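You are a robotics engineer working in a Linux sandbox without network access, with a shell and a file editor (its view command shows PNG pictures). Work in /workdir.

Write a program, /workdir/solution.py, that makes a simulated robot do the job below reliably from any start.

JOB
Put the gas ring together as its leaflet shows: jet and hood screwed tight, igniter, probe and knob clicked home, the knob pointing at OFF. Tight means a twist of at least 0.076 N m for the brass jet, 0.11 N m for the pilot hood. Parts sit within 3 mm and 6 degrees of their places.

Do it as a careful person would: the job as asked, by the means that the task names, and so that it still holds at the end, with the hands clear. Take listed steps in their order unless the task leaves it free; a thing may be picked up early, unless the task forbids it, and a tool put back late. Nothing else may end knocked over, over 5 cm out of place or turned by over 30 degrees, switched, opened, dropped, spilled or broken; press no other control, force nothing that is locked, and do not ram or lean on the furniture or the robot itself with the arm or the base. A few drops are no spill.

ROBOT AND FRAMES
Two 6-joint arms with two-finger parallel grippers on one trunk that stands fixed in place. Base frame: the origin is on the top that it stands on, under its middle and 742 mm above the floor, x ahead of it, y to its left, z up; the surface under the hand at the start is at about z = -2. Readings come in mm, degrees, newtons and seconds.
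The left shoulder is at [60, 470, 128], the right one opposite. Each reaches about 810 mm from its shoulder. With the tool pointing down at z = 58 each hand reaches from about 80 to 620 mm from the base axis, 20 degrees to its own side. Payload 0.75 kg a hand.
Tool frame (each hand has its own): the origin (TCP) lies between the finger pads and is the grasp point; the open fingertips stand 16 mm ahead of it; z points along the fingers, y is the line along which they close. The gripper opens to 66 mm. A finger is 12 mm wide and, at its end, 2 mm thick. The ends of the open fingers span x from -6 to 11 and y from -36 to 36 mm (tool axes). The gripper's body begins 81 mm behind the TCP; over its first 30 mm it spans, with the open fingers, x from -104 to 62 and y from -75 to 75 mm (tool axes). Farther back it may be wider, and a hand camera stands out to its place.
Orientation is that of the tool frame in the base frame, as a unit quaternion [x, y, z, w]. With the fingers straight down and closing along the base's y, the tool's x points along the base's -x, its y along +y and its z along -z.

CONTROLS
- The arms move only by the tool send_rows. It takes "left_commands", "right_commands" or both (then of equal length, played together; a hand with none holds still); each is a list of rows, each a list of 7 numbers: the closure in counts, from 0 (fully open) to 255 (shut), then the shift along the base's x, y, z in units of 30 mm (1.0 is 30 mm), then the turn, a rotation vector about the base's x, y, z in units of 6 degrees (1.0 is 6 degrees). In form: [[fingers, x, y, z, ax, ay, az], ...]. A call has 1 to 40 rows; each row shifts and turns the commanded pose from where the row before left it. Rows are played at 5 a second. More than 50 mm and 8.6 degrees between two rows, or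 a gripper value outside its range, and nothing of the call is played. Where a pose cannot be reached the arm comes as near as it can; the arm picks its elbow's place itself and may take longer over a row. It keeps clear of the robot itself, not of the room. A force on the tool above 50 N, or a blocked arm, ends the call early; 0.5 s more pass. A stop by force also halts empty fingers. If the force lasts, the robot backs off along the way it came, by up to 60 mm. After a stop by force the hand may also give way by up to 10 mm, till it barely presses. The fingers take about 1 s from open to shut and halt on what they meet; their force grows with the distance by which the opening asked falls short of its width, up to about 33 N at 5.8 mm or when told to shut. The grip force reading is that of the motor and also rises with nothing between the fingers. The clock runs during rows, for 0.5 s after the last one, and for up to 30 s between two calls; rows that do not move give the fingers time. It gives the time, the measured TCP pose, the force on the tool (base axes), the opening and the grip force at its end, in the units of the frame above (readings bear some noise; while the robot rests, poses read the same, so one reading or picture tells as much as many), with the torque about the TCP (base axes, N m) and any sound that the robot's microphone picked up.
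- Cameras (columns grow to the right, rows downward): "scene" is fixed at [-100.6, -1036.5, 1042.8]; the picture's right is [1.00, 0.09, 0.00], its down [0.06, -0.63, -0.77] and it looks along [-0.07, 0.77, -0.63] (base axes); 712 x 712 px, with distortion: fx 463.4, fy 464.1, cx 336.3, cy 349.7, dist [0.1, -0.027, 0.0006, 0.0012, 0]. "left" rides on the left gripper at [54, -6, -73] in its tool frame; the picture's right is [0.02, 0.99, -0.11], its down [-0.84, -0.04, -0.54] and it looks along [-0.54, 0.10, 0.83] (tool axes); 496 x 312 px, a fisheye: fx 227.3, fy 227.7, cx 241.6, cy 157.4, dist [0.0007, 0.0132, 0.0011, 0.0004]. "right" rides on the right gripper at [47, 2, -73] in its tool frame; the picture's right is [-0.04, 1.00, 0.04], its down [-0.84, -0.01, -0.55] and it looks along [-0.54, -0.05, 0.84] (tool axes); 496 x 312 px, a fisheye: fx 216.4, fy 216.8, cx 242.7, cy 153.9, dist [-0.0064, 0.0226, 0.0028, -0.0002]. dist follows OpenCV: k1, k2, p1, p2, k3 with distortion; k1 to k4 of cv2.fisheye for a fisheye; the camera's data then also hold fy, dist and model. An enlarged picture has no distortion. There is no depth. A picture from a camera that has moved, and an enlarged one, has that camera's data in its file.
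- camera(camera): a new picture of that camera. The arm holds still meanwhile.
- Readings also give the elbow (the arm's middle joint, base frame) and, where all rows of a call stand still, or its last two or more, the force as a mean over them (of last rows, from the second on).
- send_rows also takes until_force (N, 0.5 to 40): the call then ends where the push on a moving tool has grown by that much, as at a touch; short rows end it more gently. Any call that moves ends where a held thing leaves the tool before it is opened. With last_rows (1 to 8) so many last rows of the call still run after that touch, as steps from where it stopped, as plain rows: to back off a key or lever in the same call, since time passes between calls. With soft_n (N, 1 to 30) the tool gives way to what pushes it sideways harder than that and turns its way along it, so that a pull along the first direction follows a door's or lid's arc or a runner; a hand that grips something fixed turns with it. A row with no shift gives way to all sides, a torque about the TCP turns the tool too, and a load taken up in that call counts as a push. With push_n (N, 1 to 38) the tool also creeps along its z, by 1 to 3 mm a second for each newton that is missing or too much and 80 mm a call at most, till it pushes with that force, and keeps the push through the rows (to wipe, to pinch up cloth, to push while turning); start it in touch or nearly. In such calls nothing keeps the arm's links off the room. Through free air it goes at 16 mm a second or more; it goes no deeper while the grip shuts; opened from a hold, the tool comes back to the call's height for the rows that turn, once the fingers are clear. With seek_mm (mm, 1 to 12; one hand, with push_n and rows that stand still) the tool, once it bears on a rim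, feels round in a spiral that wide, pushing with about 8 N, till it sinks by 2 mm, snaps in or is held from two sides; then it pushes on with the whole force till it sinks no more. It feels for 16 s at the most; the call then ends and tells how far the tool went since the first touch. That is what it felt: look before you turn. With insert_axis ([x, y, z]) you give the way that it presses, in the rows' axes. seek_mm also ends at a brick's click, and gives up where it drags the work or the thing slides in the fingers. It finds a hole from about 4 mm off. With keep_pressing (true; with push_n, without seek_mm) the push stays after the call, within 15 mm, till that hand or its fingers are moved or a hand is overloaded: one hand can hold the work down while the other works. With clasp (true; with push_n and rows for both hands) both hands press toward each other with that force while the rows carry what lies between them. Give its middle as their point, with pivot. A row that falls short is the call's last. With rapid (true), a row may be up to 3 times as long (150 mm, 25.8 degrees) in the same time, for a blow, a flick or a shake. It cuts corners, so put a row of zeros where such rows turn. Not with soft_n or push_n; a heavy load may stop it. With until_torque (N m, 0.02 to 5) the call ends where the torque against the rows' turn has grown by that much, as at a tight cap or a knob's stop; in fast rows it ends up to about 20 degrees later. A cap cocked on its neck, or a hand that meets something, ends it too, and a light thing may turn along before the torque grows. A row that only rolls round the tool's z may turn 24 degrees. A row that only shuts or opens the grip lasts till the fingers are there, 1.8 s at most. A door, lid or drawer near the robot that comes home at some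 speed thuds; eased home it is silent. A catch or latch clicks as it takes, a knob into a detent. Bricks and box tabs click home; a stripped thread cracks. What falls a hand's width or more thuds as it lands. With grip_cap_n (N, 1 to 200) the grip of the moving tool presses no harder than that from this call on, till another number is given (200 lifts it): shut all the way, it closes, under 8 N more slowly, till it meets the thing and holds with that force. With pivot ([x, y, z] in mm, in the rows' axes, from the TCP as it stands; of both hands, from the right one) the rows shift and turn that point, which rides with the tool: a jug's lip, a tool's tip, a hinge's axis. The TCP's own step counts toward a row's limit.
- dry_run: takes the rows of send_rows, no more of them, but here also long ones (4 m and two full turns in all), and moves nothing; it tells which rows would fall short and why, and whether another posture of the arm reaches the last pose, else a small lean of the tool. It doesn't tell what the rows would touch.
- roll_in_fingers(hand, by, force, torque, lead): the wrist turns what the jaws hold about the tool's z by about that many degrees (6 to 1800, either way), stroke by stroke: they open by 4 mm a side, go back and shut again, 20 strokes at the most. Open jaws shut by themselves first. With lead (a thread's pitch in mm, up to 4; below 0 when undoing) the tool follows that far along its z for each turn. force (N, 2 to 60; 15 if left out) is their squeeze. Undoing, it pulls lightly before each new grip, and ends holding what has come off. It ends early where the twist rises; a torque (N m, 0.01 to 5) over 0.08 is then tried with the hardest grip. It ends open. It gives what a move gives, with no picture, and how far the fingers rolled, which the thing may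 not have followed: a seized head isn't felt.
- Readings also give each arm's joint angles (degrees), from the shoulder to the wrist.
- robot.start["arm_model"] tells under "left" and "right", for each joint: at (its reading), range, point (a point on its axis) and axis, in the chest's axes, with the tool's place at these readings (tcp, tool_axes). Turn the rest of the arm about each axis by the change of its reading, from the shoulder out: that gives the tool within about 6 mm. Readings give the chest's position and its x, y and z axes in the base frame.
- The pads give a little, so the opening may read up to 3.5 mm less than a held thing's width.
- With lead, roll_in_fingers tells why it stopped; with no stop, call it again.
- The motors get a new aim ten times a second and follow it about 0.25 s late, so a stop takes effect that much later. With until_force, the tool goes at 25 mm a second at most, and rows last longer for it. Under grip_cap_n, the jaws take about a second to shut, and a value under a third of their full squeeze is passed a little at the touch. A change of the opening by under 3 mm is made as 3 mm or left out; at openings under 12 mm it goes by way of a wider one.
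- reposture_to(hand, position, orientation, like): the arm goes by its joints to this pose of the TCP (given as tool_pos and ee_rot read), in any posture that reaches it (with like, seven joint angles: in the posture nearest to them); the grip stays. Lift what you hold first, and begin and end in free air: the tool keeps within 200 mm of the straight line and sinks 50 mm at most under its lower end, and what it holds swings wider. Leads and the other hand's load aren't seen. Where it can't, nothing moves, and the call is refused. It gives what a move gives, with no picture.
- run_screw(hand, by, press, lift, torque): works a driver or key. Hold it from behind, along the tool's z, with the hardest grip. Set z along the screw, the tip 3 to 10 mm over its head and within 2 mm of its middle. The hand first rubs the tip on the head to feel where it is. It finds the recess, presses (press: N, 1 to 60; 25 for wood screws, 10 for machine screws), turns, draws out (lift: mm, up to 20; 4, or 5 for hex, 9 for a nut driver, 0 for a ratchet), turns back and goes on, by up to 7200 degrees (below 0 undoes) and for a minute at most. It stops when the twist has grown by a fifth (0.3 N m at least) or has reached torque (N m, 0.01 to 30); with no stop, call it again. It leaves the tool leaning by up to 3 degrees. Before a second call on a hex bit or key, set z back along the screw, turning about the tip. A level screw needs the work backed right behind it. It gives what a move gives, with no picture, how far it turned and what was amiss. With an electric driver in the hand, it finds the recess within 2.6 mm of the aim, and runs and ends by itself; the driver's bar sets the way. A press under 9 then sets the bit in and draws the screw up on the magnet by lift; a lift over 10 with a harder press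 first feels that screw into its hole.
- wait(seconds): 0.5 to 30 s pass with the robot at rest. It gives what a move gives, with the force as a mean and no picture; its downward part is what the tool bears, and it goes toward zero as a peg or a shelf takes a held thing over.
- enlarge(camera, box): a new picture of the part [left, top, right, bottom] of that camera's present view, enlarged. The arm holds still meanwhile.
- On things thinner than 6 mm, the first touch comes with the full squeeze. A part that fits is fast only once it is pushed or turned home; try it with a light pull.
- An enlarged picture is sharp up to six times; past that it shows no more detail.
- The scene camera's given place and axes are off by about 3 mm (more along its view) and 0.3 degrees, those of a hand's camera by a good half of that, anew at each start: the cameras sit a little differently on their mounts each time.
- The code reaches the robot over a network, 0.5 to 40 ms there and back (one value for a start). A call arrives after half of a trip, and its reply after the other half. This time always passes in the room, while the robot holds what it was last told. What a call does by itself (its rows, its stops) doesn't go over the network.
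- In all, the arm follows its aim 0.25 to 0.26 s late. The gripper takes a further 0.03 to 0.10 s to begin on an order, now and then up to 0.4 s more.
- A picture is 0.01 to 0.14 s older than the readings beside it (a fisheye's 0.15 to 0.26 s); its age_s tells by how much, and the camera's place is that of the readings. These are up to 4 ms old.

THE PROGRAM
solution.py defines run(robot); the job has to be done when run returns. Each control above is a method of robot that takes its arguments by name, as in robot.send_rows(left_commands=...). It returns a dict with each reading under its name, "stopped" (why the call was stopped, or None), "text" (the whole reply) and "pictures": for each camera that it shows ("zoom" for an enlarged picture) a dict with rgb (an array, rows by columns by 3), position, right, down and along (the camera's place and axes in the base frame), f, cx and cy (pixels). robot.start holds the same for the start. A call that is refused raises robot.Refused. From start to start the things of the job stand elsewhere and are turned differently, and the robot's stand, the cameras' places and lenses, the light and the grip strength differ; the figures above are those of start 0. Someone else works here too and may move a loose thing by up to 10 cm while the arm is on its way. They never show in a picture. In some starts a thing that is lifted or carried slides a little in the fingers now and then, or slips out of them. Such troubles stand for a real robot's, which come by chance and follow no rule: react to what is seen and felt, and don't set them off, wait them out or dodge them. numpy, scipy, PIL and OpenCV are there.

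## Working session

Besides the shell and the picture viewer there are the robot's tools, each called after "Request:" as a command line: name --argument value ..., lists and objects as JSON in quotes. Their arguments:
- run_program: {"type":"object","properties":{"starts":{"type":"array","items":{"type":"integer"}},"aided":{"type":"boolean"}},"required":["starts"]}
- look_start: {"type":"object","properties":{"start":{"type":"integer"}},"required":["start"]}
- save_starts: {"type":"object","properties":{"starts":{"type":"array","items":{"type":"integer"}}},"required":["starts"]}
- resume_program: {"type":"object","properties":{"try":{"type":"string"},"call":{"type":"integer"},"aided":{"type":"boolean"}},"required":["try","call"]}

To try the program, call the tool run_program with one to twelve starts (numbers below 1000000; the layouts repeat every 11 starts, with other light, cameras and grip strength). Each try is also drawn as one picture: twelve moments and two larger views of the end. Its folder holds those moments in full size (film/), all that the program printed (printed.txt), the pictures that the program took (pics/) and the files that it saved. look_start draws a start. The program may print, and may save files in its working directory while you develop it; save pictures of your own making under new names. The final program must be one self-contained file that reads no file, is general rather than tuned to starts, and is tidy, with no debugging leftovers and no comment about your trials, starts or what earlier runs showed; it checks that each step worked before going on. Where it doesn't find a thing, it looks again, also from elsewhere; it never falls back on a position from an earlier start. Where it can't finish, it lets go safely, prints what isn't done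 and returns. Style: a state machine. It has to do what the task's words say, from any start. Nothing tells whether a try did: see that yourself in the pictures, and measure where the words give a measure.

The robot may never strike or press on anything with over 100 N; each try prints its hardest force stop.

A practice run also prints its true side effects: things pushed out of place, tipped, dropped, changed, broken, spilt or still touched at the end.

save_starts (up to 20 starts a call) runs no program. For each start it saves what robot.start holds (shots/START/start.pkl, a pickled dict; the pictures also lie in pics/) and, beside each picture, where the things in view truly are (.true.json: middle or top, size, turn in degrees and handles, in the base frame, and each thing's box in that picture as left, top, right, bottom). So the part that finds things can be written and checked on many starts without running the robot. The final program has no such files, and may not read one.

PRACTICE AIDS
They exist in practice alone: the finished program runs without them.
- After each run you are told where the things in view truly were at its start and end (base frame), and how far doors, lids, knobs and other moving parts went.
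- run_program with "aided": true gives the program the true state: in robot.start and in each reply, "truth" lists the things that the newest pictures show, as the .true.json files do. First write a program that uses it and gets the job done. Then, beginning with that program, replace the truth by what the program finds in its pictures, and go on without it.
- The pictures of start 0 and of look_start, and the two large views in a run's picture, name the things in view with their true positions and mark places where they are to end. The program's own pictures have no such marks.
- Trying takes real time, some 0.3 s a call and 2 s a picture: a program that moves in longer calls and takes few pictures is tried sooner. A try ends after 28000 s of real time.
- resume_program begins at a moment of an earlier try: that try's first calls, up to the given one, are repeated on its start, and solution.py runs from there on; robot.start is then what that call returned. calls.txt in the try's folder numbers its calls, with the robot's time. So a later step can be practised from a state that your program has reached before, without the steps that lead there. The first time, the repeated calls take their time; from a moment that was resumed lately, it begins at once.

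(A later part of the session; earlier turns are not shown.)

```bash
cd /workdir && cat src/c_vision.py src/d_arm.py
```

```text
# ------------------------------------------------------------------ vision

Fit = namedtuple("Fit", "pose score information")


def spread(pose, frame, shifts, degrees):
    """Covariance, in a thing's own axes, of errors given in the axes of a frame."""
    A = np.kron(np.eye(2), pose[:3, :3].T @ frame[:3, :3]) * np.r_[shifts, np.multiply(degrees, DEG)]
    return A @ A.T


class Picture:
    """An enlarged (pinhole) picture of a hand camera."""

    def __init__(self, data, arm):
        self.arm, self.camera_read = arm, camera_pose(data)
        self.f, self.centre = data["f"], np.array([data["cx"], data["cy"]])
        self.rgb = data["rgb"]
        self.fingers = finger_shape(arm.width)
        self.update()

    @cached_property
    def smooth(self):
        return cv2.GaussianBlur(self.rgb.astype(np.float32) + 25, (0, 0), 0.8)

    def update(self):
        """Take the camera's pose from the arm's present calibration."""
        arm = self.arm
        self.tool = arm.tool_at(solve(arm.shoulder, self.camera_read @ inv(arm.given_mount)))
        self.camera = self.tool @ arm.mount
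        self.view = inv(self.camera)

    def project(self, points):
        X = apply(self.view, points)
        return self.f * X[..., :2] / np.maximum(X[..., 2:], 1e-3) + self.centre

    def shows(self, points, screens=()):
        """Which points lie in the picture and are hidden neither by the fingers nor by a (shape, pose) screen."""
        pixels = self.project(points)
        shown = (pixels > 3).all(1) & (pixels < np.array(self.rgb.shape[1::-1]) - 4).all(1)
        for shape, pose in [(self.fingers, self.tool), *screens]:
            back = inv(pose)
            shown[shown] = ~shape.hides((back @ self.camera)[:3, 3], apply(back, points[shown]), 0.4)
        return shown

    def samples(self, shape, pose, screens=()):
        """The visible edge points of a shape, their pixels and their normals in the picture."""
        eye = (inv(pose) @ self.camera)[:3, 3]
        points, directions, seen = shape.outline(eye)
        pixels = self.project(apply(pose, points))
        tangents = self.project(apply(pose, points + 0.01 * directions)) - pixels
        length = norm(tangents, axis=1)
        seen &= length * norm(points - eye, axis=1) > 0.002 * self.f
        seen[seen] = ~shape.hides(eye, points[seen], -0.08)
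        seen[seen] = self.shows(apply(pose, points[seen]), screens)
        return points[seen], pixels[seen], tangents[seen, ::-1] * (-1, 1) / length[seen, None]

    def edges_near(self, pixels, normals, reach):
        """Offsets and strengths of the picture's edges along each normal."""
        steps = np.arange(-reach - 2, reach + 3)
        colour = 0
        for aside in range(-2, 3):
            at = (pixels + aside * normals[:, ::-1] * (1, -1))[:, None] + steps[:, None] * normals[:, None]
            colour += cv2.remap(self.smooth, at.astype(np.float32), None, cv2.INTER_LINEAR, borderMode=cv2.BORDER_REPLICATE)
        contrast = norm(np.log(colour[:, 3:-1] / colour[:, 1:-3]), axis=2)
        slope = norm(colour[:, 2:] - colour[:, :-2], axis=2)
        a, b, c = slope[:, :-2], slope[:, 1:-1], slope[:, 2:]
        peak = (b > a) & (b >= c) & (contrast > 0.05)
        offsets = steps[2:-2] + np.where(peak, 0.5 * (a - c) / np.minimum(a - 2 * b + c, -1e-9), 0)
        return offsets, peak * contrast ** 2 / (contrast ** 2 + 0.15 ** 2)

    def fit(self, shape, prior, covariance, start=None, screens=(), reach=12):
        """Draw a shape's edges onto the picture's, by soft matches that are narrowed step by step."""
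        pose, pull = prior if start is None else start, inv(covariance)
        stages = ((reach, reach / np.array([2, 2, 3, 3, 4])), (6, (2.5, 2, 1.5, 1.5, 1.2)), (3, (1, 0.9, 0.8, 0.8)))
        for span, sigmas in stages:
            points, pixels, normals = self.samples(shape, pose, screens)
            if len(points) < 8:
                return Fit(prior, 0.0, pull)
            offsets, strength = self.edges_near(pixels, normals, span)
            for sigma in sigmas:
                gaps = offsets - ((self.project(apply(pose, points)) - pixels) * normals).sum(1, keepdims=True)
                match = strength * np.exp(-0.5 * (gaps / sigma) ** 2)
                total = match.sum(1) + 1e-9
                weight = total / (total + 0.15)
                T = self.view @ pose
                X = apply(T, points)
                slope = (np.c_[normals, -(normals * X[:, :2]).sum(1) / X[:, 2]] * self.f / X[:, 2:]) @ T[:3, :3]
                J = np.c_[slope, np.cross(points, slope)] / sigma
                information = J.T @ (J * weight[:, None]) + pull
                push = J.T @ (weight * (match * gaps).sum(1) / total / sigma) - pull @ log(inv(prior) @ pose)
                pose = pose @ exp(np.linalg.solve(information, push))
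        return Fit(pose, weight.sum() / (len(weight) + 4), information)

    CELL = 3

    @cached_property
    def edge_maps(self):
        """Coarse maps of edge strength for twelve directions."""
        gx, gy = (cv2.Sobel(np.log(self.smooth), cv2.CV_32F, i, 1 - i) / 4 for i in (1, 0))
        a, b, power = (gx * gx - gy * gy).sum(2), 2 * (gx * gy).sum(2), (gx * gx + gy * gy).sum(2) + 1e-9
        maps = []
        for k in np.arange(12, dtype=np.float32) * np.pi / 6:
            edge = np.maximum((a * np.cos(k) + b * np.sin(k)) / power, 0) ** 3 * power / (power + 0.12 ** 2)
            edge = cv2.dilate(edge, np.ones((self.CELL, self.CELL)))[::self.CELL, ::self.CELL]
            maps.append(cv2.GaussianBlur(edge, (0, 0), 0.7))
        return np.array(maps)

    @cached_property
    def tints(self):
        """Coarse maps of log(red / green) and log(blue / green)."""
        levels = np.log(cv2.GaussianBlur(self.rgb.astype(np.float32) + 10, (0, 0), 1.3))[::self.CELL, ::self.CELL]
        return levels[..., ::2] - levels[..., 1:2]

    def cells(self, points):
        """Rows and columns of points in the coarse maps."""
        pixels = np.clip(np.round(self.project(points) / self.CELL), 0, np.array(self.tints.shape[1::-1]) - 1).astype(int)
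        return pixels[..., 1], pixels[..., 0]

    @cached_property
    def clear(self):
        """A coarse map of where neither a finger nor the picture's border is."""
        mask = np.zeros(self.tints.shape[:2], np.uint8)
        mask[1:-1, 1:-1] = 1
        for hull in self.fingers.hulls:
            corners = np.clip(self.project(apply(self.tool, hull[:12])) / self.CELL, -9000, 9000)
            cv2.fillConvexPoly(mask, cv2.convexHull(corners.astype(np.int32)), 0)
        return mask > 0

    def share(self, colour, points):
        """How many of the points (..., n, 3) have that colour."""
        at = self.cells(points)
        tints = self.tints[at] - self.arm.table_tint
        return (((tints > colour[0]) & (tints < colour[1])).all(-1) & self.clear[at]).mean(-1)

    def vote(self, shape, pose, shifts, screens=()):
        """The best of these shifts of a shape by its outline: (score, pose)."""
        points, _, normals = self.samples(shape, shift(*shifts.mean(0)) @ pose, screens)
        some = slice(None, None, len(points) // 150 + 1)
        directions = np.round(np.arctan2(normals[some, 1], normals[some, 0]) * 12 / np.pi).astype(int) % 12
        at = self.cells(apply(pose, points[some]) + shifts[:, None])
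        votes = (self.edge_maps[directions, *at] * self.clear[at]).sum(1) / (len(directions) + 10)
        return votes.max(), shift(*shifts[votes.argmax()]) @ pose

    def search(self, shape, poses, reach_mm, screens=()):
        """Slide a shape's outlines over the picture; gives (score, pose) for each pose, the best first."""
        r = min(int(reach_mm * self.f / norm((poses[0] - self.camera)[:3, 3]) / self.CELL) + 1, 90)
        maps = np.pad(self.edge_maps, ((0, 0), (r, r + 1), (r, r + 1)))
        found = []
        for pose in poses:
            _, pixels, normals = self.samples(shape, pose, screens)
            votes = np.zeros((2 * r + 1, 2 * r + 1), np.float32)
            directions = np.round(np.arctan2(normals[:, 1], normals[:, 0]) * 12 / np.pi).astype(int) % 12
            for (x, y), k in zip(np.round(pixels / self.CELL).astype(int), directions):
                votes += maps[k, y:y + 2 * r + 1, x:x + 2 * r + 1]
            step = (np.array(np.unravel_index(votes.argmax(), votes.shape))[::-1] - r) * self.CELL
            depth = apply(self.view @ pose, [shape.middle])[0, 2]
            found.append((votes.max() / (len(pixels) + 10), shift(*self.camera[:3, :2] @ step * depth / self.f) @ pose))
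        return sorted(found, key=lambda item: -item[0])

    def detail(self, point):
        """Pixels per mm at a point; 0 where the picture does not show it."""
        X = apply(self.view, [point])[0]
        return self.clear[self.cells(point + box((-12, 12), (-12, 12), (0,)))].all() * self.f / np.sqrt(norm(X) * abs(X[2]))


def best_pictures(pictures, point, count):
    merits = [p.detail(point) * np.sqrt(abs(p.camera[2, 3] - point[2]) / norm(p.camera[:3, 3] - point)) for p in pictures]
    return [pictures[i] for i in np.argsort(merits)[::-1][:count] if merits[i] > 0.55]


def detect(kind, pictures, patches, attitudes, screens, count=8):
    """Look for a kind of part on square patches (their middles) of 48 mm; gives (score, pose), the best first."""
    shape = kind.shape
    grid = box(np.arange(-24, 24, 2), np.arange(-24, 24, 2), (0,))
    hits = []
    for patch in patches:
        for picture, attitude in itertools.product(best_pictures(pictures, patch + shape.middle * UP, 2), attitudes):
            pose = shift(*patch) @ attitude
            shifts = grid[picture.share(kind.colour, apply(pose, kind.core) + grid[:, None]) > 0.55]
            if len(shifts):
                hits.append((*picture.vote(shape, pose, shifts), picture))
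    found, tried = [], []
    for _, pose, picture in sorted(hits, key=lambda hit: -hit[0]):
        middle = apply(pose, [shape.middle])[0]
        if sum(norm(middle - other) < 15 for other in tried) > 1 or picture.shows(apply(pose, kind.core), screens).mean() < 0.5:
            continue
        tried.append(middle)
        scores = []
        for view in [picture, *best_pictures(pictures, middle, 3)[::-1]]:
            start = view.search(shape, [pose], 5, screens)[0][1]
            fit = view.fit(shape, pose, spread(pose, WORLD, (5, 5, 0.5), (0.5, 0.5, 5)), start, screens, 6)
            pose = fit.pose if fit.score > 0.4 else pose
            scores.append(fit.score * min(1, 0.3 + view.share(kind.colour, apply(fit.pose, kind.core))))
        found.append((np.mean(scores[1:] or [0]), pose))
        if len(found) == 2 * count:
            break
    return sorted(found, key=lambda item: -item[0])


def camera_pose(data):
    T = shift(*data["position"])
    T[:3, :3] = Rotation.from_matrix(np.c_[data["right"], data["down"], data["along"]]).as_matrix()
    return T
# -------------------------------------------------------------------- arms

SLACK = np.array([0.2, 0.9, 0.45, 0.18, 0.28, 0.18]) * DEG  # half the joints' friction band
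STIFFNESS = np.array([100.0, 205, 200, 30, 100, 6]) * 1000  # N mm per radian
TOUCH = 9.5  # N: an upward force that the joints' friction does not explain


class Arm:
    """One arm with its gripper and camera.

    q holds the joint angles as read, aim those that are commanded.  The true
    angles differ from q by constant offsets, which calibration finds.
    """

    def __init__(self, robot, side):
        self.robot, self.side = robot, side
        start = robot.start
        self.shoulder = np.add(start["arm_model"][side]["point"][1], np.round(start["chest position"]))
        self.offsets, self.stand = np.zeros(6), np.eye(4)
        self.mounts_read = []
        self.calm = True
        self.closure = 0.0
        self.sounds = []
        self.note(start)
        self.aim = self.q
        self.lens = start["pictures"][side]
        self.mount = self.given_mount = inv(self.tool) @ camera_pose(self.lens)

    def note(self, reply):
        T = shift(*reply[self.side + "_tool_pos"])
        T[:3, :3] = Rotation.from_quat(reply[self.side + "_ee_rot"]).as_matrix()
        self.q = solve(self.shoulder, T)
        self.width = reply[self.side + "_width"]
        self.force = np.array(reply[self.side + "_ft_force"])
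        self.torque = np.array(reply[self.side + "_ft_torque"])
        self.sounds += [word for word in ("click", "snap", "thud", "crack") if word in reply["text"]]

    def tool_at(self, q):
        return self.stand @ links(self.shoulder, q + self.offsets)[1]

    @property
    def tool(self):
        return self.tool_at(self.q)

    def joints(self, T):
        return solve(self.shoulder, inv(self.stand) @ T) - self.offsets

    def strain(self, T):
        """A cost of tool poses: infinite out of reach, high near the joints' limits."""
        q = self.joints(T)
        room = np.minimum(q - LOWER_LIMITS, UPPER_LIMITS - q) / DEG
        return np.where(room.min(-1) < 0, np.inf, np.clip(1 - room / 15, 0, 1).sum(-1))

    def zoom(self, centre, half):
        """A picture of a square of the camera's view."""
        if not self.calm:
            self.note(self.robot.wait(seconds=0.5))
            self.calm = True
        size = np.array(self.lens["rgb"].shape[1::-1])
        half = np.clip(half, 42, size[1] / 2)
        centre = np.clip(centre, half, size - half)
        data = self.robot.enlarge(camera=self.side, box=np.r_[centre - half, centre + half].tolist())["pictures"]["zoom"]
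        self.mounts_read.append(log(inv(links(self.shoulder, self.q)[1]) @ camera_pose(data)))
        return Picture(data, self)

    def picture(self, point, radius):
        """A picture of the ball of that radius round a point."""
        X = apply(inv(self.tool @ self.mount), [point])[0]
        aside = norm(X[:2]) + 1e-9
        centre = X[:2] / aside * np.arctan2(aside, X[2]) * self.lens["f"] + (self.lens["cx"], self.lens["cy"])
        return self.zoom(centre, np.arctan2(radius, norm(X)) * self.lens["f"])

    def panorama(self):
        """Overlapping pictures of what the camera sees beyond the fingertips."""
        return [self.zoom((self.lens["cx"] + aside, 0), 88) for aside in (-115, 0, 115)]

    def command(self, aim):
        """The pose to command so that the arm sags to these joint angles."""
        reach = norm((links(self.shoulder, aim)[1] @ shift(z=-130))[:2, 3] - self.shoulder[:2])
        return links(self.shoulder, aim - np.array([0, reach / 310, 0.4, 0, 0, 0]) * DEG)[1]

    def play(self, aims, **options):
        """Command these joint angles one after the other."""
        rows = []
        for aim in aims:
            A, B = self.command(self.aim), self.command(aim)
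            step = np.r_[(B - A)[:3, 3] / 30, log(B @ inv(A))[3:] / (6 * DEG)]
            n = int(max(norm(step[:3]) / 1.65, norm(step[3:]) / 1.42)) + 1
            rows += [[self.closure, *(step / n).round(5).tolist()]] * n
            self.aim = aim
        for i in range(0, len(rows), 40):
            reply = self.robot.send_rows(**{self.side + "_commands": rows[i:i + 40]}, **options)
            self.note(reply)
            self.calm = False
            if reply["stopped"]:
                self.aim = self.q
                raise Trouble(f"the {self.side} arm was stopped: {reply['stopped']}")

    def rest(self):
        self.play([self.aim])

    def set_jaws(self, opening):
        self.closure = float(np.clip(255 * (1 - opening / 66), 0, 255))

    def jaws(self, opening):
        self.set_jaws(opening)
        self.rest()

    def follow(self, path):
        """Go through joint angles in free air, leading each joint by its friction."""
        aims, start, q, lead = [], self.q, self.q, np.clip(self.aim - self.q, -SLACK, SLACK)
        for goal in path:
            lead = np.clip(lead + 5 * (goal - q), -SLACK, SLACK)
            aims.append(goal + lead)
            q = goal
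        self.play(aims + aims[-1:])
        dragged = (abs(lead) >= SLACK) & (abs(self.q - start) > SLACK)
        self.aim = self.q + np.where(dragged, lead, np.clip(self.aim - self.q, -SLACK, SLACK))

    def line(self, start, end, pace):
        """Joint angles along a straight line between two tool poses."""
        move = log(inv(start) @ end)
        n = int(max(norm(move[:3]) / pace, norm(move[3:]) / (8 * DEG))) + 1
        return self.joints(np.array([start @ exp(move * k / n) for k in range(1, n + 1)]))

    def glide(self, T, pace=15):
        self.follow(self.line(self.tool, T, pace))

    def nudge(self, step, twist, tip):
        """Shift the command, and turn it about the point tip (tool frame)."""
        J = jacobian(self.shoulder, self.q + self.offsets)
        self.play([self.aim + np.linalg.solve(J, np.r_[step - np.cross(twist, self.tool[:3, :3] @ tip), twist])])

    def creep(self, goal, way, tip, pace=(2, 10), gain=0.5):
        """Go along the unit vector way to a tool pose in short steps that keep the point tip on its line.

        Ends early where the hand bears on something.  Gives the distance that is left.
        """
        behind = 0.0
        error = (goal - self.tool)[:3] @ np.r_[tip, 1]
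        while error @ way > 0.6 and behind < 22 and (self.force[2] < TOUCH or way[2] > 0):
            left = error @ way
            step = min(np.clip(0.35 * left, *pace), max(left, 1.0))
            self.nudge(gain * (error - left * way) + step * way, 0.7 * gain * log(goal @ inv(self.tool))[3:], tip)
            error = (goal - self.tool)[:3] @ np.r_[tip, 1]
            behind = max(0.0, behind + step - 1.3 * (left - error @ way))
        return error @ way

    def press(self, force):
        """Shift the command so that the hand bears down harder by about that many newtons."""
        self.play([self.aim - jacobian(self.shoulder, self.q)[2] * force / STIFFNESS])

    def unload(self):
        for _ in range(6):
            if self.force[2] < 5.5:
                break
            self.press(0.7 * (2 - self.force[2]))
```

```bash
cd /workdir && cat src/e_plan.py src/f_job.py
```

```text
# ---------------------------------------------------------------- planning

STAND_OFF = 42.0  # of the hand before it goes in for a grasp
REACH = 590.0  # from the shoulder to the wrist, while travelling


class Terrain:
    """A height map of the table, with copies that are grown sideways by rising margins."""

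    CELL, CORNER, SIZE = 2.0, np.array([-200, -760]), np.array([520, 800])

    def __init__(self, floor, hulls):
        heights = np.full(self.SIZE, floor, np.float32)
        for hull in sorted(hulls, key=lambda corners: corners[:, 2].max()):
            cv2.fillConvexPoly(heights, cv2.convexHull(self.cells(hull)[:, ::-1].copy()), hull[:, 2].max())
        self.maps = np.array([cv2.dilate(heights, cv2.getStructuringElement(cv2.MORPH_ELLIPSE, (n, n))).ravel()
                              for n in (1, 3, 5, 9, 17)])

    @classmethod
    def cells(cls, points):
        return np.clip(np.round((points[..., :2] - cls.CORNER) / cls.CELL), 0, cls.SIZE - 1).astype(np.int32)

    def crowding(self, points):
        """A cost for each cloud of points: 0 with ample room, infinite in collision."""
        index = self.cells(points) @ (self.SIZE[1], 1)
        touched = sum((points[..., 2] < heights[index]).any(-1) for heights in self.maps)
        return np.array([0, 0.4, 1.5, 3, 6, np.inf])[touched]


def hold_costs(arm, tools, opening, lift, terrain):
    """What it costs to take or leave a part at each of these tool poses."""
    lean = angle_deg(tools[..., :3, 2], -UP)
    glance = angle_deg((tools @ arm.mount)[..., :3, 2], -UP)
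    cost = arm.strain(tools) + arm.strain(tools @ shift(z=-STAND_OFF)) / 2 + arm.strain(shift(z=lift) @ tools) / 2
    cost += np.where(lean > 56, np.inf, lean / 25 + (lean / 35) ** 2) + np.maximum(glance - 40, 0) / 15
    able = np.isfinite(cost)
    cost[able] += terrain.crowding(apply(tools[able], hand_skin(opening)))
    return cost


def raised(arm, T, height):
    """The tool pose lifted to at least that height, and drawn in as far as the arm's reach demands."""
    T = shift(z=max(0, height - T[2, 3])) @ T
    wrist = T[:3, 3] - HAND * T[:3, 2] - arm.shoulder
    excess = max(0, 1 - np.sqrt(REACH ** 2 - wrist[2] ** 2) / norm(wrist[:2]))
    return shift(*-excess * wrist[:2]) @ T


def find_path(arm, goal, terrain, load):
    """Joint angles that take the hand, and the points load (tool frame), up and over to above a pose."""
    start = arm.tool
    skin = np.vstack([hand_skin(20)[::2], hand_skin(66)[::2], load])
    low = min(start[2, 3], goal[2, 3])
    for height in np.arange(low, max(low, 300) + 1, 20):
        a, b = (raised(arm, T, height) if height > T[2, 3] else T for T in (start, goal))
        qa, qb = arm.joints(a), arm.joints(b)
        n = int(max(norm((b - a)[:3, 3]) / 38, abs(qb - qa).max() / (8 * DEG))) + 1
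        over = qa + np.r_[(np.arange(n) + 0.5) / n, 1][:, None] * (qb - qa)
        points = apply(arm.tool_at(np.linspace(qa, qb, 3 * n + 1)), skin)
        if terrain.crowding(points - 12 * UP).max() < 1:
            break
    up = arm.line(start, a, 25) if a is not start else []
    return [*up, *over]


def viewpoints(arm, point, distances, terrain):
    """Tool poses, clear of everything, from which the camera sees a point over its fingers."""
    cameras = np.array([shift(*point) @ rz(heading) @ ry(180 - slant) @ rz(roll) @ shift(z=-distance) @ rx(-12)
                        for heading in range(0, 360, 45) for slant in (12, 30, 46)
                        for roll in range(0, 360, 45) for distance in distances])
    tools = cameras @ inv(arm.mount)
    tools = tools[(arm.strain(tools) < 0.6) & (angle_deg(tools[:, :3, 2], -UP) < 48)]
    return tools[terrain.crowding(apply(tools, hand_skin(66)[::3]) - 25 * UP) == 0]


def varied(arm, tools, count):
    """Some of these tool poses whose joint angles differ widely, in the order of the wrist's roll."""
    q = arm.joints(tools) * (2, 2, 2, 1.5, 1.5, 0.8)
    gap = norm(q - arm.q * (2, 2, 2, 1.5, 1.5, 0.8), axis=1)
    chosen = []
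    for _ in range(min(count, len(tools))):
        chosen.append(gap.argmax())
        gap = np.minimum(gap, norm(q - q[chosen[-1]], axis=1))
    return tools[sorted(chosen, key=lambda i: -q[i, 5] * np.copysign(1, arm.q[5]))]


def calibrate(arms, sightings, body):
    """Find the arms' joint offsets and camera mounts from sightings of the body.

    A sighting is (picture, pose of the nominal body in its camera's frame, information).
    Gives the body's pose and scale, and the root mean square of the weighted residuals.
    """
    noise = np.diag(np.r_[[0.25] * 3, [0.06 * DEG] * 3] ** 2)
    weights = [inv(np.linalg.cholesky(inv(information) + noise)) for _, _, information in sightings]
    sigma = np.r_[[2.5 * DEG] * 6, [2.0] * 3, [0.25 * DEG] * 3, [1.5] * 3, [0.5 * DEG] * 3]
    for arm in arms:
        arm.given_mount = exp(np.mean(arm.mounts_read, axis=0))
    heading = np.arctan2(body[1, 0], body[0, 0])

    def adopt(x):
        for arm, errors in zip(arms, x[5:].reshape(2, 18) * sigma):
            arm.offsets, arm.mount = errors[:6], arm.given_mount @ exp(errors[6:12])
            arm.stand = shift(*arm.shoulder) @ exp(errors[12:]) @ shift(*-arm.shoulder)
        return shift(*(body[:2, 3] + 40 * x[:2]), 10 * x[2]) @ turn(2, heading + 0.2 * x[3]), 1 + 0.06 * x[4]

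    def residuals(x):
        pose, scale = adopt(x)
        out = []
        for (picture, seen, _), weight in zip(sightings, weights):
            picture.update()
            expected = picture.view @ pose
            expected[:3, 3] /= scale
            out.append(weight @ log(inv(seen) @ expected))
        return np.r_[np.ravel(out), x]

    best = least_squares(residuals, np.zeros(41), loss="soft_l1", f_scale=2.0).x
    return *adopt(best), np.sqrt(np.mean(residuals(best) ** 2))
# ----------------------------------------------------------------- the job

# A step of the leaflet: the part, the part that carries it, and its seat on that one.
Step = namedtuple("Step", "name base seat")
STEPS = [
    Step("jet", "body", shift(z=DECK + 14.78)),
    Step("igniter", "body", shift(-BUSH, -BUSH, DECK + 7.6)),
    Step("probe", "body", shift(BUSH, -BUSH, DECK + 7.6)),
    Step("collar", "body", shift(z=DECK + 5.7)),
    Step("dish", "body", shift(z=DECK)),
    Step("cross", "collar", shift(z=31.4)),
    *[Step("head", "cross", shift(*peg)) for peg in circle(PEG, 16.74, 4)],
    Step("hood", "cross", shift(z=36.3)),
    *[Step("support", "body", socket) for socket in SOCKETS],
    Step("knob", "body", shift(*SPINDLE, DECK + 3.64) @ rz(90)),
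]
SURVEY = {"right": [(330, 72), (430, 72), (430, 50), (330, 45), (200, 70), (200, 30), (430, 25)],
          "left": [(200, 10), (430, 10), (330, -8), (430, -25), (430, -55), (330, -72), (330, -40), (200, -35), (200, -75)]}
TWISTS = {"jet": 0.076, "hood": 0.11}  # N m
CLICKS = ("igniter", "probe", "knob")
FIXTURES = [np.vstack([circle(radius, 0, 16, centre), circle(radius, height, 16, centre)])
            for centre, radius, height in (((0, 0), 24, 900), ((0, 0), 46, 40), ((60, 470), 72, 170), ((60, -470), 72, 170))]


class Part:
    def __init__(self, kind, pose):
        self.kind, self.pose = kind, pose


class Job:
    def __init__(self, robot):
        self.robot = robot
        self.arms = [Arm(robot, "left"), Arm(robot, "right")]
        self.body = None
        self.loose = []
        self.mounted = {}  # step index: pose on the body
        self.obstacles = list(FIXTURES)
        self.arm = self.part = self.grasp = None
        self.parked = set()
        self.set_scale(1.0)

    def set_scale(self, scale):
        self.scale, self.kinds, self.body_shape = scale, make_kinds(scale), body_shape().scaled(scale)
        self.rebuild()

    def rebuild(self):
        self.assembly = self.body_shape.scaled(1)
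        for i, pose in self.mounted.items():
            self.assembly.join(self.kinds[STEPS[i].name].shape, pose)

    def base_of(self, i):
        return next((k for k in self.mounted if STEPS[k].name == STEPS[i].base), None)

    def seat_of(self, i):
        seat = STEPS[i].seat.copy()
        seat[:3, 3] *= self.scale
        return self.body @ self.mounted.get(self.base_of(i), WORLD) @ seat

    def screens(self, without=None):
        return [(self.assembly, self.body)] + [(p.kind.shape, p.pose) for p in self.loose if p is not without]

    def terrain(self, without=None):
        if self.body is None:
            return Terrain(100, self.obstacles)
        hulls = [apply(pose, hull) for shape, pose in self.screens(without) for hull in shape.hulls]
        floor = self.body[2, 3]
        if without is not None:
            floor = min(floor, apply(without.pose, without.kind.shape.corners)[:, 2].min())
        return Terrain(floor, hulls + self.obstacles)

    # ---- moving

    def park(self, arm):
        side = np.sign(arm.shoulder[1])
        arm.follow(find_path(arm, shift(290, 490 * side, 230) @ DOWN, self.terrain(), np.zeros((0, 3))))
        self.parked.add(arm)

    def travel(self, arm, goal):
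        for other in self.arms:
            if other is not arm and other not in self.parked:
                self.park(other)
        self.parked.discard(arm)
        if self.grasp is None:
            arm.follow(find_path(arm, goal, self.terrain(), np.zeros((0, 3))))
        else:
            arm.follow(find_path(arm, goal, self.terrain(self.part), apply(inv(self.grasp), self.part.kind.skin)))
        if norm((arm.tool - goal)[:3, 3]) > 8:
            arm.glide(goal, 25)

    # ---- looking

    def sight_body(self, arm, reach):
        picture = arm.picture(apply(self.body, [(32, 0, DECK)])[0], 150)
        poses = [self.body @ rz(a) @ shift(z=z) for a in (-6, -3, 0, 3, 6) for z in (-12, 0, 12)]
        start = picture.search(self.assembly, poses, reach)[0][1]
        return picture, picture.fit(self.assembly, start, spread(start, WORLD, [20] * 3, [8] * 3))

    def see_target(self, arm, i):
        """Measure the body and the part that carries a seat from where the hand is."""
        screens = [] if self.grasp is None else [(self.part.kind.shape, arm.tool @ inv(self.grasp))]
        picture = arm.picture(self.seat_of(i)[:3, 3], 85)
        start = picture.search(self.assembly, [self.body], 10, screens)[0][1]
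        fit = picture.fit(self.assembly, self.body, spread(self.body, WORLD, (3, 3, 0.4), (0.05, 0.05, 0.6)), start, screens, 8)
        print("   body", round(fit.score, 2), log(inv(self.body) @ fit.pose) / np.r_[1, 1, 1, DEG, DEG, DEG])
        self.body = level(fit.pose)
        base = self.base_of(i)
        if base is not None:
            pose = self.body @ self.mounted[base]
            screens += [(self.kinds[STEPS[k].name].shape, self.body @ T) for k, T in self.mounted.items() if k != base]
            fit = picture.fit(self.kinds[STEPS[base].name].shape, pose, spread(pose, WORLD, (1, 1, 0.1), (0.1, 0.1, 1.5)), None, screens, 8)
            print("   base", round(fit.score, 2), log(inv(pose) @ fit.pose) / np.r_[1, 1, 1, DEG, DEG, DEG])
            self.mounted[base] = inv(self.body) @ fit.pose
            self.rebuild()

    def see_held(self, arm, shifts, degrees):
        shape = self.part.kind.shape
        picture = arm.picture(apply(arm.tool @ inv(self.grasp), [shape.middle])[0], shape.radius + 14)
        pose = picture.tool @ inv(self.grasp)
        start = picture.search(shape, [pose], 6)[0][1]
        arm_of = exp(np.r_[apply(self.grasp, [PAD])[0], 0, 0, 0])
        lever = np.eye(6)
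        lever[:3, 3:] = np.cross(np.eye(3), arm_of[:3, 3])
        fit = picture.fit(shape, pose, lever @ spread(pose, picture.tool, shifts, degrees) @ lever.T, start)
        new = inv(fit.pose) @ picture.tool
        print("   held", round(fit.score, 2), round(arm.width, 1), log(inv(new @ shift(*PAD)) @ self.grasp @ shift(*PAD)) / np.r_[1, 1, 1, DEG, DEG, DEG])
        self.grasp = new

    def see_loose(self, arm, part, reach):
        shape = part.kind.shape
        picture = arm.picture(apply(part.pose, [shape.middle])[0], shape.radius + reach)
        poses = [part.pose @ rz(a) for a in ((0,) if len(part.kind.turns) > 4 else (0, -4, 4, -8, 8))]
        screens = self.screens(part)
        start = picture.search(shape, poses, reach, screens)[0][1]
        fit = picture.fit(shape, part.pose, spread(part.pose, WORLD, (15, 15, 1.5), (0.3, 0.3, 10)), start, screens)
        print("   loose", round(fit.score, 2), log(inv(part.pose) @ fit.pose) / np.r_[1, 1, 1, DEG, DEG, DEG])
        part.pose = fit.pose
        return fit.score

    # ---- states

    def survey(self):
        self.overviews, self.tiles = [], []
        for arm in self.arms[::-1]:
            for radius, heading in SURVEY[arm.side]:
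                self.travel(arm, shift(*arm.shoulder[:2]) @ rz(heading) @ shift(radius, 0, 265) @ ry(-8) @ DOWN)
                self.overviews.append(arm.zoom((arm.lens["cx"], 0), np.inf))
                self.tiles += arm.panorama()
        return self.calibrate

    def calibrate(self):
        sightings = []
        for arm in self.arms:
            middle = apply(self.body, [(32, 0, DECK)])[0]
            terrain = Terrain(100, self.obstacles + [box((480, 900), (-900, 900), (250,))])
            tools = viewpoints(arm, middle, (200, 260), terrain)
            if len(tools) < 40:
                tools = viewpoints(arm, middle, (220, 280, 340, 400), terrain)
            for T in varied(arm, tools, 7):
                self.travel(arm, T)
                picture, fit = self.sight_body(arm, 50)
                print("  cal", arm.side, len(tools), round(fit.score, 2), arm.q / DEG)
                if fit.score > 0.5:
                    sightings.append((picture, picture.view @ fit.pose, fit.information))
        self.body, scale, error = calibrate(self.arms, sightings, self.body)
        self.set_scale(scale)
        print("calibrated", scale, error, log(self.body), [a.offsets / DEG for a in self.arms])
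        return self.plan

    def stops(self, part):
        """Places where a part can be left for a new grasp."""
        if part.kind.name == "support":
            return [(self.seat_of(i), i) for i, step in enumerate(STEPS) if step.name == "support" and i not in self.mounted]
        heights = self.terrain(part).maps[0].reshape(Terrain.SIZE)
        room = cv2.distanceTransform((heights < self.body[2, 3] + 1).astype(np.uint8), cv2.DIST_L2, 5) * Terrain.CELL
        spots = box(range(100, 420, 10), range(-120, 121, 10), [self.body[2, 3]])
        far = np.max([norm(spots[:, :2] - arm.shoulder[:2], axis=1) for arm in self.arms], axis=0)
        room = room[tuple(Terrain.cells(spots).T)]
        merit = np.minimum(room, 55) - np.maximum(far - 530, 0) / 3
        found = []
        for _ in range(3):
            k = merit.argmax()
            if room[k] > 12 + part.kind.opening / 2:
                found += [(shift(*spots[k]) @ rz(a), None) for a in ((0,) if len(part.kind.turns) > 4 else (0, 135))]
            merit[norm(spots - spots[k], axis=1) < 50] = -np.inf
        return found

    def holds(self, part, pose, terrain):
        kind = part.kind
        tools = pose @ kind.turns[:, None] @ kind.grasps
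        costs = np.array([hold_costs(arm, tools, kind.opening, kind.hover, terrain) for arm in self.arms])
        return costs.min(1) + kind.costs / 2, costs.argmin(1)

    def plan(self):
        todo = [i for i in range(len(STEPS)) if i not in self.mounted]
        if not todo:
            return None
        name = STEPS[todo[0]].name
        todo = [i for i in todo if STEPS[i].name == name]
        part = self.part if self.part in self.loose else min((p for p in self.loose if p.kind.name == name), key=lambda p: p.pose[0, 3])
        step = max(todo, key=lambda i: self.seat_of(i)[1, 3])
        terrain = self.terrain(part)
        take, turns = self.holds(part, part.pose, terrain)
        finish = self.holds(part, self.seat_of(step), terrain)[0]
        if name in ("jet", "hood"):
            finish[:, part.kind.grasps[:, 2, 2] > -0.999] = np.inf
        options = [(take + finish, self.seat_of(step), step)]
        if options[0][0].min() > 7:
            for pose, index in self.stops(part):
                leave = self.holds(part, pose, terrain)[0]
                options.append((take + leave + (leave + finish).min() + 5, pose, index))
        costs, self.target, self.step = min(options, key=lambda option: option[0].min())
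        side, style = np.unravel_index(costs.argmin(), costs.shape)
        print("PLAN", name, [round(o[0].min(), 1) for o in options], self.arms[side].side, self.step, "lean", round(angle_deg(part.kind.grasps[style, :3, 2], -UP)))
        if not np.isfinite(costs.min()):
            raise Trouble(f"no way to grasp the {name}")
        self.arm, self.part, self.style = self.arms[side], part, style
        self.intent = part.kind.turns[turns[side, style]] @ part.kind.grasps[style]
        return self.approach

    def approach(self):
        arm, part = self.arm, self.part
        arm.set_jaws(part.kind.opening)
        self.travel(arm, part.pose @ self.intent @ shift(z=-STAND_OFF))
        self.see_loose(arm, part, 20)
        arm.glide(part.pose @ self.intent @ shift(z=8 - STAND_OFF))
        self.see_loose(arm, part, 8)
        return self.take

    def take(self):
        arm, part = self.arm, self.part
        goal = part.pose @ self.intent
        left = arm.creep(goal, goal[:3, 2], PAD, (3, 12))
        print("   at part", round(left, 1), log(inv(goal) @ arm.tool) / np.r_[1, 1, 1, DEG, DEG, DEG])
        arm.jaws(0)
        self.grasp = inv(part.pose) @ arm.tool
        miss = log(inv(self.intent) @ self.grasp)
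        self.grasp = self.intent @ exp(miss * (1, 0, 1, 0, 1, 0))
        self.see_held(arm, (1.5, 1, 0.5), (0.5, 1, 1))
        arm.creep(shift(z=part.kind.depth + 6) @ arm.tool, UP, PAD, (6, 8))
        return self.carry

    def carry(self):
        arm, kind = self.arm, self.part.kind
        tools = self.target @ kind.turns @ self.intent
        costs = hold_costs(arm, tools, kind.opening, kind.hover, self.terrain(self.part))
        self.turn = kind.turns[np.argmin(costs + 0.1 * abs(arm.joints(tools)[:, 5] - arm.q[5]))]
        self.travel(arm, shift(z=kind.hover) @ self.target @ self.turn @ self.grasp)
        return self.seat

    def seat(self):
        arm, kind = self.arm, self.part.kind
        for attempt in range(3):
            self.see_held(arm, (2, 0.5, 1), (0.5, 3, 0.5) if kind.name != "dish" else (4, 4, 2))
            if self.step is not None:
                self.see_target(arm, self.step)
                self.target = self.seat_of(self.step)
            goal, foot = self.target @ self.turn @ self.grasp, inv(self.grasp)[:3, 3]
            depth = kind.depth if self.step is not None else 2
            arm.glide(shift(z=kind.hover - 3) @ goal)
            arm.creep(shift(z=depth) @ goal, -UP, foot, (2, 6))
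            print("   entry", apply(inv(self.target) @ arm.tool, [foot])[0], log(arm.tool @ inv(goal))[3:] / DEG, arm.force)
            left = arm.creep(shift(z=-4) @ goal, -UP, foot, (2.5, 4), 0.2) - 4
            print("   down", round(left, 1), apply(inv(self.target) @ arm.tool, [foot])[0], arm.force, arm.sounds)
            if left < depth - 1.5 or kind.name in ("jet", "hood") or self.step is None:
                break
            arm.glide(shift(z=kind.hover) @ goal)
        return self.fasten if self.step is not None else self.release

    def fasten(self):
        arm, name = self.arm, self.part.kind.name
        foot = inv(self.grasp)[:3, 3]
        if name in TWISTS:
            arm.press(-3)
            for _ in range(4):
                reply = self.robot.roll_in_fingers(hand=arm.side, by=720, force=22, torque=1.6 * TWISTS[name], lead=1.2)
                arm.note(reply)
                arm.aim = arm.q
                print("   rolled", apply(inv(self.target) @ arm.tool, [foot])[0], arm.q[5] / DEG, arm.force)
                if reply["stopped"]:
                    break
        elif name in CLICKS:
            for _ in range(14):
                if "snap" in arm.sounds or "click" in arm.sounds or arm.force[2] > 32:
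                    break
                arm.press(3)
                print("   press", apply(inv(self.target) @ arm.tool, [foot])[0], arm.force)
        arm.sounds = []
        arm.unload()
        print("   unloaded", apply(inv(self.target) @ arm.tool, [foot])[0], arm.force)
        return self.release

    def release(self):
        arm, part = self.arm, self.part
        part.pose = arm.tool @ inv(self.grasp) if self.step is not None else level(arm.tool @ inv(self.grasp))
        arm.jaws(min(part.kind.opening, arm.width + 14))
        self.grasp = None
        arm.creep(arm.tool @ shift(z=-STAND_OFF), -arm.tool[:3, 2], PAD, (10, 12))
        if self.step is not None:
            self.see_target(arm, self.step)
            self.see_loose(arm, part, 8)
            print("   result", log(inv(self.seat_of(self.step) @ self.turn) @ part.pose) / np.r_[1, 1, 1, DEG, DEG, DEG])
            if part.kind.name != "support" or self.step == max((i for i in range(11, 15) if i not in self.mounted), key=lambda i: self.seat_of(i)[1, 3]):
                self.loose.remove(part)
                self.mounted[self.step] = inv(self.body) @ self.seat_of(self.step)
                self.rebuild()
        return self.plan


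def level(T):
    """The pose set upright."""
    return shift(*T[:3, 3]) @ turn(2, np.arctan2(T[1, 0], T[0, 0]))


def run(robot):
    job = Job(robot)
    state = job.calibrate
    while state:
        state = state()
```

```bash
cd /workdir && cat dev/hooks.py dev/det.py dev/exp1.py dev/exp2.py dev/exp3.py dev/exp4.py tools/build.py tools/ed.py tools/mont.py; ls runs
```

```text
import sys,pickle,os,re,time,traceback,json
sys.path.insert(0,'/workdir/dev')
import main
from main import *
np.set_printoptions(precision=2,suppress=True,linewidth=200)
N=[0]
def draw(pic,shape,pose,screens=(),im=None,col=(0,255,255)):
    if im is None: im=np.ascontiguousarray((255*(pic.rgb/255)**.6).astype(np.uint8))
    P,u,n=pic.samples(shape,pose,screens);t=n[:,::-1]*(1,-1)
    for a,b in zip(u-1.5*t,u+1.5*t): cv2.line(im,tuple(np.round(a*16).astype(int)),tuple(np.round(b*16).astype(int)),col,1,cv2.LINE_AA,4)
    return im
def hook_fits():
    old=Picture.fit;os.makedirs('fits',exist_ok=True)
    def fit(self,shape,prior,cov,start=None,screens=(),*a,**k):
        r=old(self,shape,prior,cov,start,screens,*a,**k);who=sys._getframe(1).f_code.co_name
        im=draw(self,shape,r.pose,screens);N[0]+=1
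        cv2.putText(im,'%d %s %.2f'%(N[0],who,r.score),(4,22),0,.8,(255,255,0),2)
        cv2.imwrite('fit%03d.jpg'%N[0],im[...,::-1]);print('#%d'%N[0],end='')
        return r
    Picture.fit=fit
NAMES={'air collar':('collar',18.6),'burner dish':('dish',11.2),'burner cross':('cross',21.3),'burner head':('head',8.9),'pan support':('support',43.5),'brass jet':('jet',7.5),'pilot hood':('hood',6.9),'spark igniter':('igniter',26.7),'flame probe':('probe',26.7),'gas knob':('knob',10.9)}
def truth_of(start):
    import glob
    seen={}
    for f in glob.glob(f'/workdir/shots/{start}/pics/*.true.json'):
        d=json.load(open(f));d=d if isinstance(d,list) else d.get('things',d)
        for t in d: seen[(t['name'],tuple(round(x) for x in t['centre']))]=t
    return list(seen.values())
def load_truth(job,things,parts=True):
    for t in things:
        T=shift(*t['centre'])@rz(t['yaw']);s=job.scale
        if t['name']=='gas ring body':
            if not parts: job.body=T@shift(-32.6,-7.5,-27.1)
        elif t['name'] in NAMES and parts:
            n,h=NAMES[t['name']];job.loose.append(Part(job.kinds[n],T@shift(20.6*s*(n=='support'),0,-h*s)@rz(90*(n=='knob'))))
def extra(r):
    return [l for l in r['text'].split('\n') if not re.match('(time|left_|right_|chest|left joints|right joints)',l)]
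class Spy:
    def __init__(s,robot,keep=True):
        s.r=robot;s.start=robot.start;s.Refused=robot.Refused;s.n=0;s.last=robot.start;s.f=open('rec.pkl','wb') if keep else None;s.dump(('start',{},robot.start))
    def dump(s,x):
        if s.f: pickle.dump(x,s.f);s.f.flush()
    def __getattr__(s,name):
        def call(**k):
            r=getattr(s.r,name)(**k);s.n+=1;s.dump((name,k,r))
            if name!='enlarge':
                s.last=r;e=extra(r)
                if e: print('      [%d %s]'%(s.n,name),e)
            return r
        return call
def records(run):
    f=open(f'/workdir/runs/{run}/rec.pkl','rb')
    while True:
        try: yield pickle.load(f)
        except (EOFError,pickle.UnpicklingError): return
class Replay:
    Refused=RuntimeError
    def __init__(s,run): s.it=records(run);s.start=next(s.it)[2];s.n=0
    def __getattr__(s,name):
        def call(**k):
            n,_,r=next(s.it);s.n+=1;assert n==name,(n,name,s.n)
            return r
        return call
def which(robot):
    for s in range(20):
        d=pickle.load(open(f'/workdir/shots/{s}/start.pkl','rb'))
        if norm(np.subtract(d['left_tool_pos'],robot.start['left_tool_pos']))<1: return s
def quiet(f):
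    def run(robot):
        out=sys.stdout;sys.stdout=open('log.txt','w',buffering=1)
        try: f(robot)
        except Exception: traceback.print_exc(file=sys.stdout)
        sys.stdout=out;print(''.join(l[:200] for l in open('log.txt').readlines()[-3:]))
    return run
class P(pickle.Pickler):
    def persistent_id(s,o):
        if isinstance(o,(Spy,Replay)): return 'robot'
        if isinstance(o,Kind): return o.name
def save_state(job,state,n):
    d={k:v for k,v in job.__dict__.items() if k not in('kinds',) and not callable(v)}
    with open('state%d.pkl'%n,'wb') as f:
        pickle.dump(job.scale,f);P(f).dump((d,state.__name__))
def load_state(robot,run,n):
    job=Job.__new__(Job);f=open(f'/workdir/runs/{run}/state{n}.pkl','rb');scale=pickle.load(f);kinds=make_kinds(scale)
    class U(pickle.Unpickler):
        def persistent_load(s,i): return robot if i=='robot' else kinds[i]
    d,name=U(f).load();job.__dict__.update(d);job.set_scale(scale);job.kinds=kinds
    if robot is not None: robot.n=n
    return job,name
def drive(job,state,until=lambda s:False):
    r=job.robot
    while state:
        print('>',state.__name__,r.n,r.last['time']);save_state(job,state,r.n)
        if until(state): break
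        state=state()
SURVEYS={n:('021' if n in(0,3) else '022')+f'_start{n}' for n in (0,1,13,3,4,16,6,18,8,9,10)}
def survey_of(n):
    job=load_state(None,SURVEYS[n],0)[0]
    for p in job.overviews+job.tiles: del p.smooth
    return job
def states_of(run):
    import glob
    return sorted(int(f.split('state')[-1][:-4]) for f in glob.glob(f'/workdir/runs/{run}/state*.pkl'))
def pics_of(run,first=None):
    S=states_of(run);n0=S[0] if first is None else first;job=None
    for i,(name,k,r) in enumerate(records(run)):
        n=n0+i
        if name=='enlarge' and job:
            yield n,state,job,Picture(r['pictures']['zoom'],job.arms[k['camera']=='right'])
        elif job:
            for a in job.arms: a.note(r)
        if n in S: job,state=load_state(None,run,n)
def ortho(p,T,half,res=.1):
    a=np.arange(-half,half,res);X,Y=np.meshgrid(a,-a)
    u=p.project(apply(T,np.stack([X,Y,0*X],-1).reshape(-1,3))).reshape(len(a),len(a),2).astype(np.float32)
    return cv2.remap(p.rgb,u,None,cv2.INTER_LINEAR)
def grid(ims,cols,out='/workdir/pics/m.png',size=None):
    if size: ims=[cv2.resize(i,(size,size*i.shape[0]//i.shape[1]),interpolation=cv2.INTER_AREA) for i in ims]
    ims=list(ims)+[0*ims[0]]*(-len(ims)%cols)
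    cv2.imwrite(out,np.vstack([np.hstack(ims[i:i+cols]) for i in range(0,len(ims),cols)])[...,::-1])
from hooks import *
KN={0:(494,41,9),1:(418,244,3),8:(434,59,3),3:(472,164,6),18:(445,-20,7)}
ims=[]
for n in map(int,sys.argv[1:]):
    job=survey_of(n);load_truth(job,truth_of(n)+([dict(name='gas knob',centre=KN[n],yaw=0)] if n in KN else []));true=job.loose;job.loose=[]
    for arm in job.arms:
        C=np.vstack([p.tints[p.clear] for p in job.overviews if p.arm is arm]);arm.table_tint=np.median(C[C[:,0]<-.1],0)
    out=[];t0=time.time()
    for name in ('dish','cross','collar','support','knob','head','hood','jet','probe','igniter'):
        k=job.kinds[name];t=time.time();z=job.body[2,3]+7.5*(name in('support','probe','igniter'))
        P=box(range(60,640,48),range(-330,680,48),[z])
        F=detect(k,job.tiles,P,k.headings,job.screens());need=4 if name in('head','support') else 1;got=[]
        for s,T in F:
            m=apply(T,[k.shape.middle])[0]
            if all(norm(m-g)>16 for g in got):
                got.append(m);e=min([norm((p.pose-T)[:3,3]) for p in true if p.kind is k],default=-1)
                out.append(('%s '%name[:4] if len(got)==1 else '')+('%d/%.0f' if len(got)<=need else '(%d/%.0f)')%(s*100,e))
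                if (e>12 or e<0 and len(got)>need) and s>.4:
                    p=best_pictures(job.tiles,m,1)[0];im=draw(p,k.shape,T);u=p.project([m])[0];z=120/max(40,(k.shape.radius+15)*p.f/norm(m-p.camera[:3,3]))
                    im=cv2.warpAffine(im,np.array([[z,0,120-z*u[0]],[0,z,120-z*u[1]]]),(240,240));cv2.putText(im,'%d %s %d (%d,%d)'%(n,name[:4],s*100,*m[:2]),(2,14),0,.5,(255,255,0),1);ims.append(im)
                if len(got)>need: break
                job.loose.append(Part(k,T))
        out.append('%.0fs'%(time.time()-t))
    print(n,*out,flush=True)
if ims: grid(ims,8,'../pics/d%s.png'%sys.argv[1])
import sys; sys.path.insert(0,'/workdir/dev')
from hooks import *
@quiet
def run(robot):
    hook_fits();robot=Spy(robot);job=Job(robot);tr=truth_of(0)
    load_truth(job,tr,False)
    job.calibrate();load_truth(job,tr+[dict(name='gas knob',centre=(494,41,9),yaw=-114)])
    def fasten():
        arm=job.arm;n=job.part.kind.name;foot=inv(job.grasp)[:3,3]
        at=lambda:apply(inv(job.target)@arm.tool,[foot])[0]
        if n in('jet','hood'):
            for i in range(3):
                r=robot.roll_in_fingers(hand=arm.side,by=720,force=15,torque=0.15,lead=1.5);arm.note(r);arm.aim=arm.q
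                print(r['time'],r['stopped'],at(),arm.q/DEG,arm.torque)
                if r['stopped']: break
        if n in('igniter','probe','knob'):
            for i in range(12):
                J=jacobian(arm.shoulder,arm.q);arm.play([arm.aim-J[2]*2.5/STIFFNESS]);print('   press',i,at(),arm.force,(arm.aim-arm.q)/DEG)
                if 'click' in arm.sounds or arm.force[2]>32: break
            arm.sounds=[]
        return job.release
    job.fasten=fasten
    state=job.plan
    while state and len(job.mounted)<2:
        print(state.__name__,robot.n,robot.last['time']);state=state()
import sys; sys.path.insert(0,'/workdir/dev')
from hooks import *
@quiet
def run(robot):
    hook_fits();robot=Spy(robot);job,name=load_state(robot,'017_start0',81)
    drive(job,getattr(job,name))
import sys; sys.path.insert(0,'/workdir/dev')
from hooks import *
@quiet
def run(robot):
    hook_fits();robot=Spy(robot);job,name=load_state(robot,'017_start0',81)
    arm=job.arm;foot=inv(job.grasp)[:3,3]
    at=lambda:apply(inv(job.target)@arm.tool,[foot])[0]
    R=np.eye(6)[5]*DEG
    n=0
    for stroke in range(5):
        while arm.q[5]<150*DEG and n<14:
            t=arm.torque@arm.tool[:3,2]
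            if t<-.09: n+=1
            arm.play([arm.aim+R*k for k in ([2] if n else [8,16,24])]);print(round(arm.q[5]/DEG,1),round((arm.aim-arm.q)[5]/DEG,1),at(),arm.force,arm.torque,arm.width,robot.last['left_finger_force'])
        if n>=14: break
        arm.press(-3);arm.jaws(28);arm.play([arm.aim-R*k for k in range(8,321,8)]);print('back',at());arm.jaws(0);arm.press(3)
    arm.press(-3)
    job.release()
import sys; sys.path.insert(0,'/workdir/dev')
from hooks import *
@quiet
def run(robot):
    n=which(robot);robot=Spy(robot,False);job=Job(robot);t=time.time()
    job.survey();print(time.time()-t,robot.last['time'])
    load_truth(job,truth_of(n),False)
    job.calibrate()
    for p in job.overviews+job.tiles: p.raw=p.camera;p.smooth=None;p.update()
    save_state(job,job.plan,0);print(time.time()-t);print('.')
import glob,sys
src='\n\n\n'.join(open(f).read().strip('\n') for f in sorted(glob.glob('/workdir/src/[a-z]_*.py')))+'\n'
open('/workdir/dev/main.py','w').write(src)
if 'final' in sys.argv: open('/workdir/solution.py','w').write(src)
compile(src,'main','exec');print(src.count('\n'),'lines')
def sub(p,*pairs):
    p='/workdir/'+p;s=open(p).read()
    for a,b in zip(pairs[::2],pairs[1::2]):
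        assert s.count(a)==1,(s.count(a),a)
        s=s.replace(a,b)
    open(p,'w').write(s)
def between(p,a,b,new):
    p='/workdir/'+p;s=open(p).read();i=s.index(a);j=s.index(b,i+1) if b else len(s)
    open(p,'w').write(s[:i]+new+s[j:])
import sys
from PIL import Image, ImageDraw
def mont(files,out='/workdir/pics/m.png',cols=3,size=None,rot=0):
    ims=[Image.open(f).convert('RGB') for f in files]
    if rot: ims=[i.rotate(rot,expand=True) for i in ims]
    if size: ims=[i.resize((size,int(i.height*size/i.width)),Image.LANCZOS) for i in ims]
    w=max(i.width for i in ims);h=max(i.height for i in ims)
    cols=min(cols,len(ims))
    W=Image.new('RGB',(cols*w,((len(ims)+cols-1)//cols)*h))
    d=ImageDraw.Draw(W)
    for k,i in enumerate(ims):
        W.paste(i,((k%cols)*w,(k//cols)*h))
        p=files[k].split('/')
        d.text(((k%cols)*w+2,(k//cols)*h+2),(p[-3] if len(p)>2 and p[-2]=='pics' else p[-2] if len(p)>1 else '')+' '+p[-1],fill=(255,255,0))
    W.save(out)
if __name__=='__main__':
    import argparse
    a=argparse.ArgumentParser();a.add_argument('f',nargs='+');a.add_argument('-c',type=int,default=3);a.add_argument('-s',type=int);a.add_argument('-r',type=int,default=0);a.add_argument('-o',default='/workdir/pics/m.png')
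    a=a.parse_args();mont(a.f,a.o,a.c,a.s,a.r)
002_start0
003_start0
004_start0
005_start0
005_start17
005_start4
006_start0
006_start4
007_start0
008_start0
009_start0
010_start0
011_start0
012_start0
013_start0
014_start0
014_start1
014_start6
014_start8
015_start0
016_start0
017_start0
018_start0
019_start0
020_start0
021_start0
021_start3
022_start1
022_start10
022_start13
022_start16
022_start18
022_start4
022_start6
022_start8
022_start9
```

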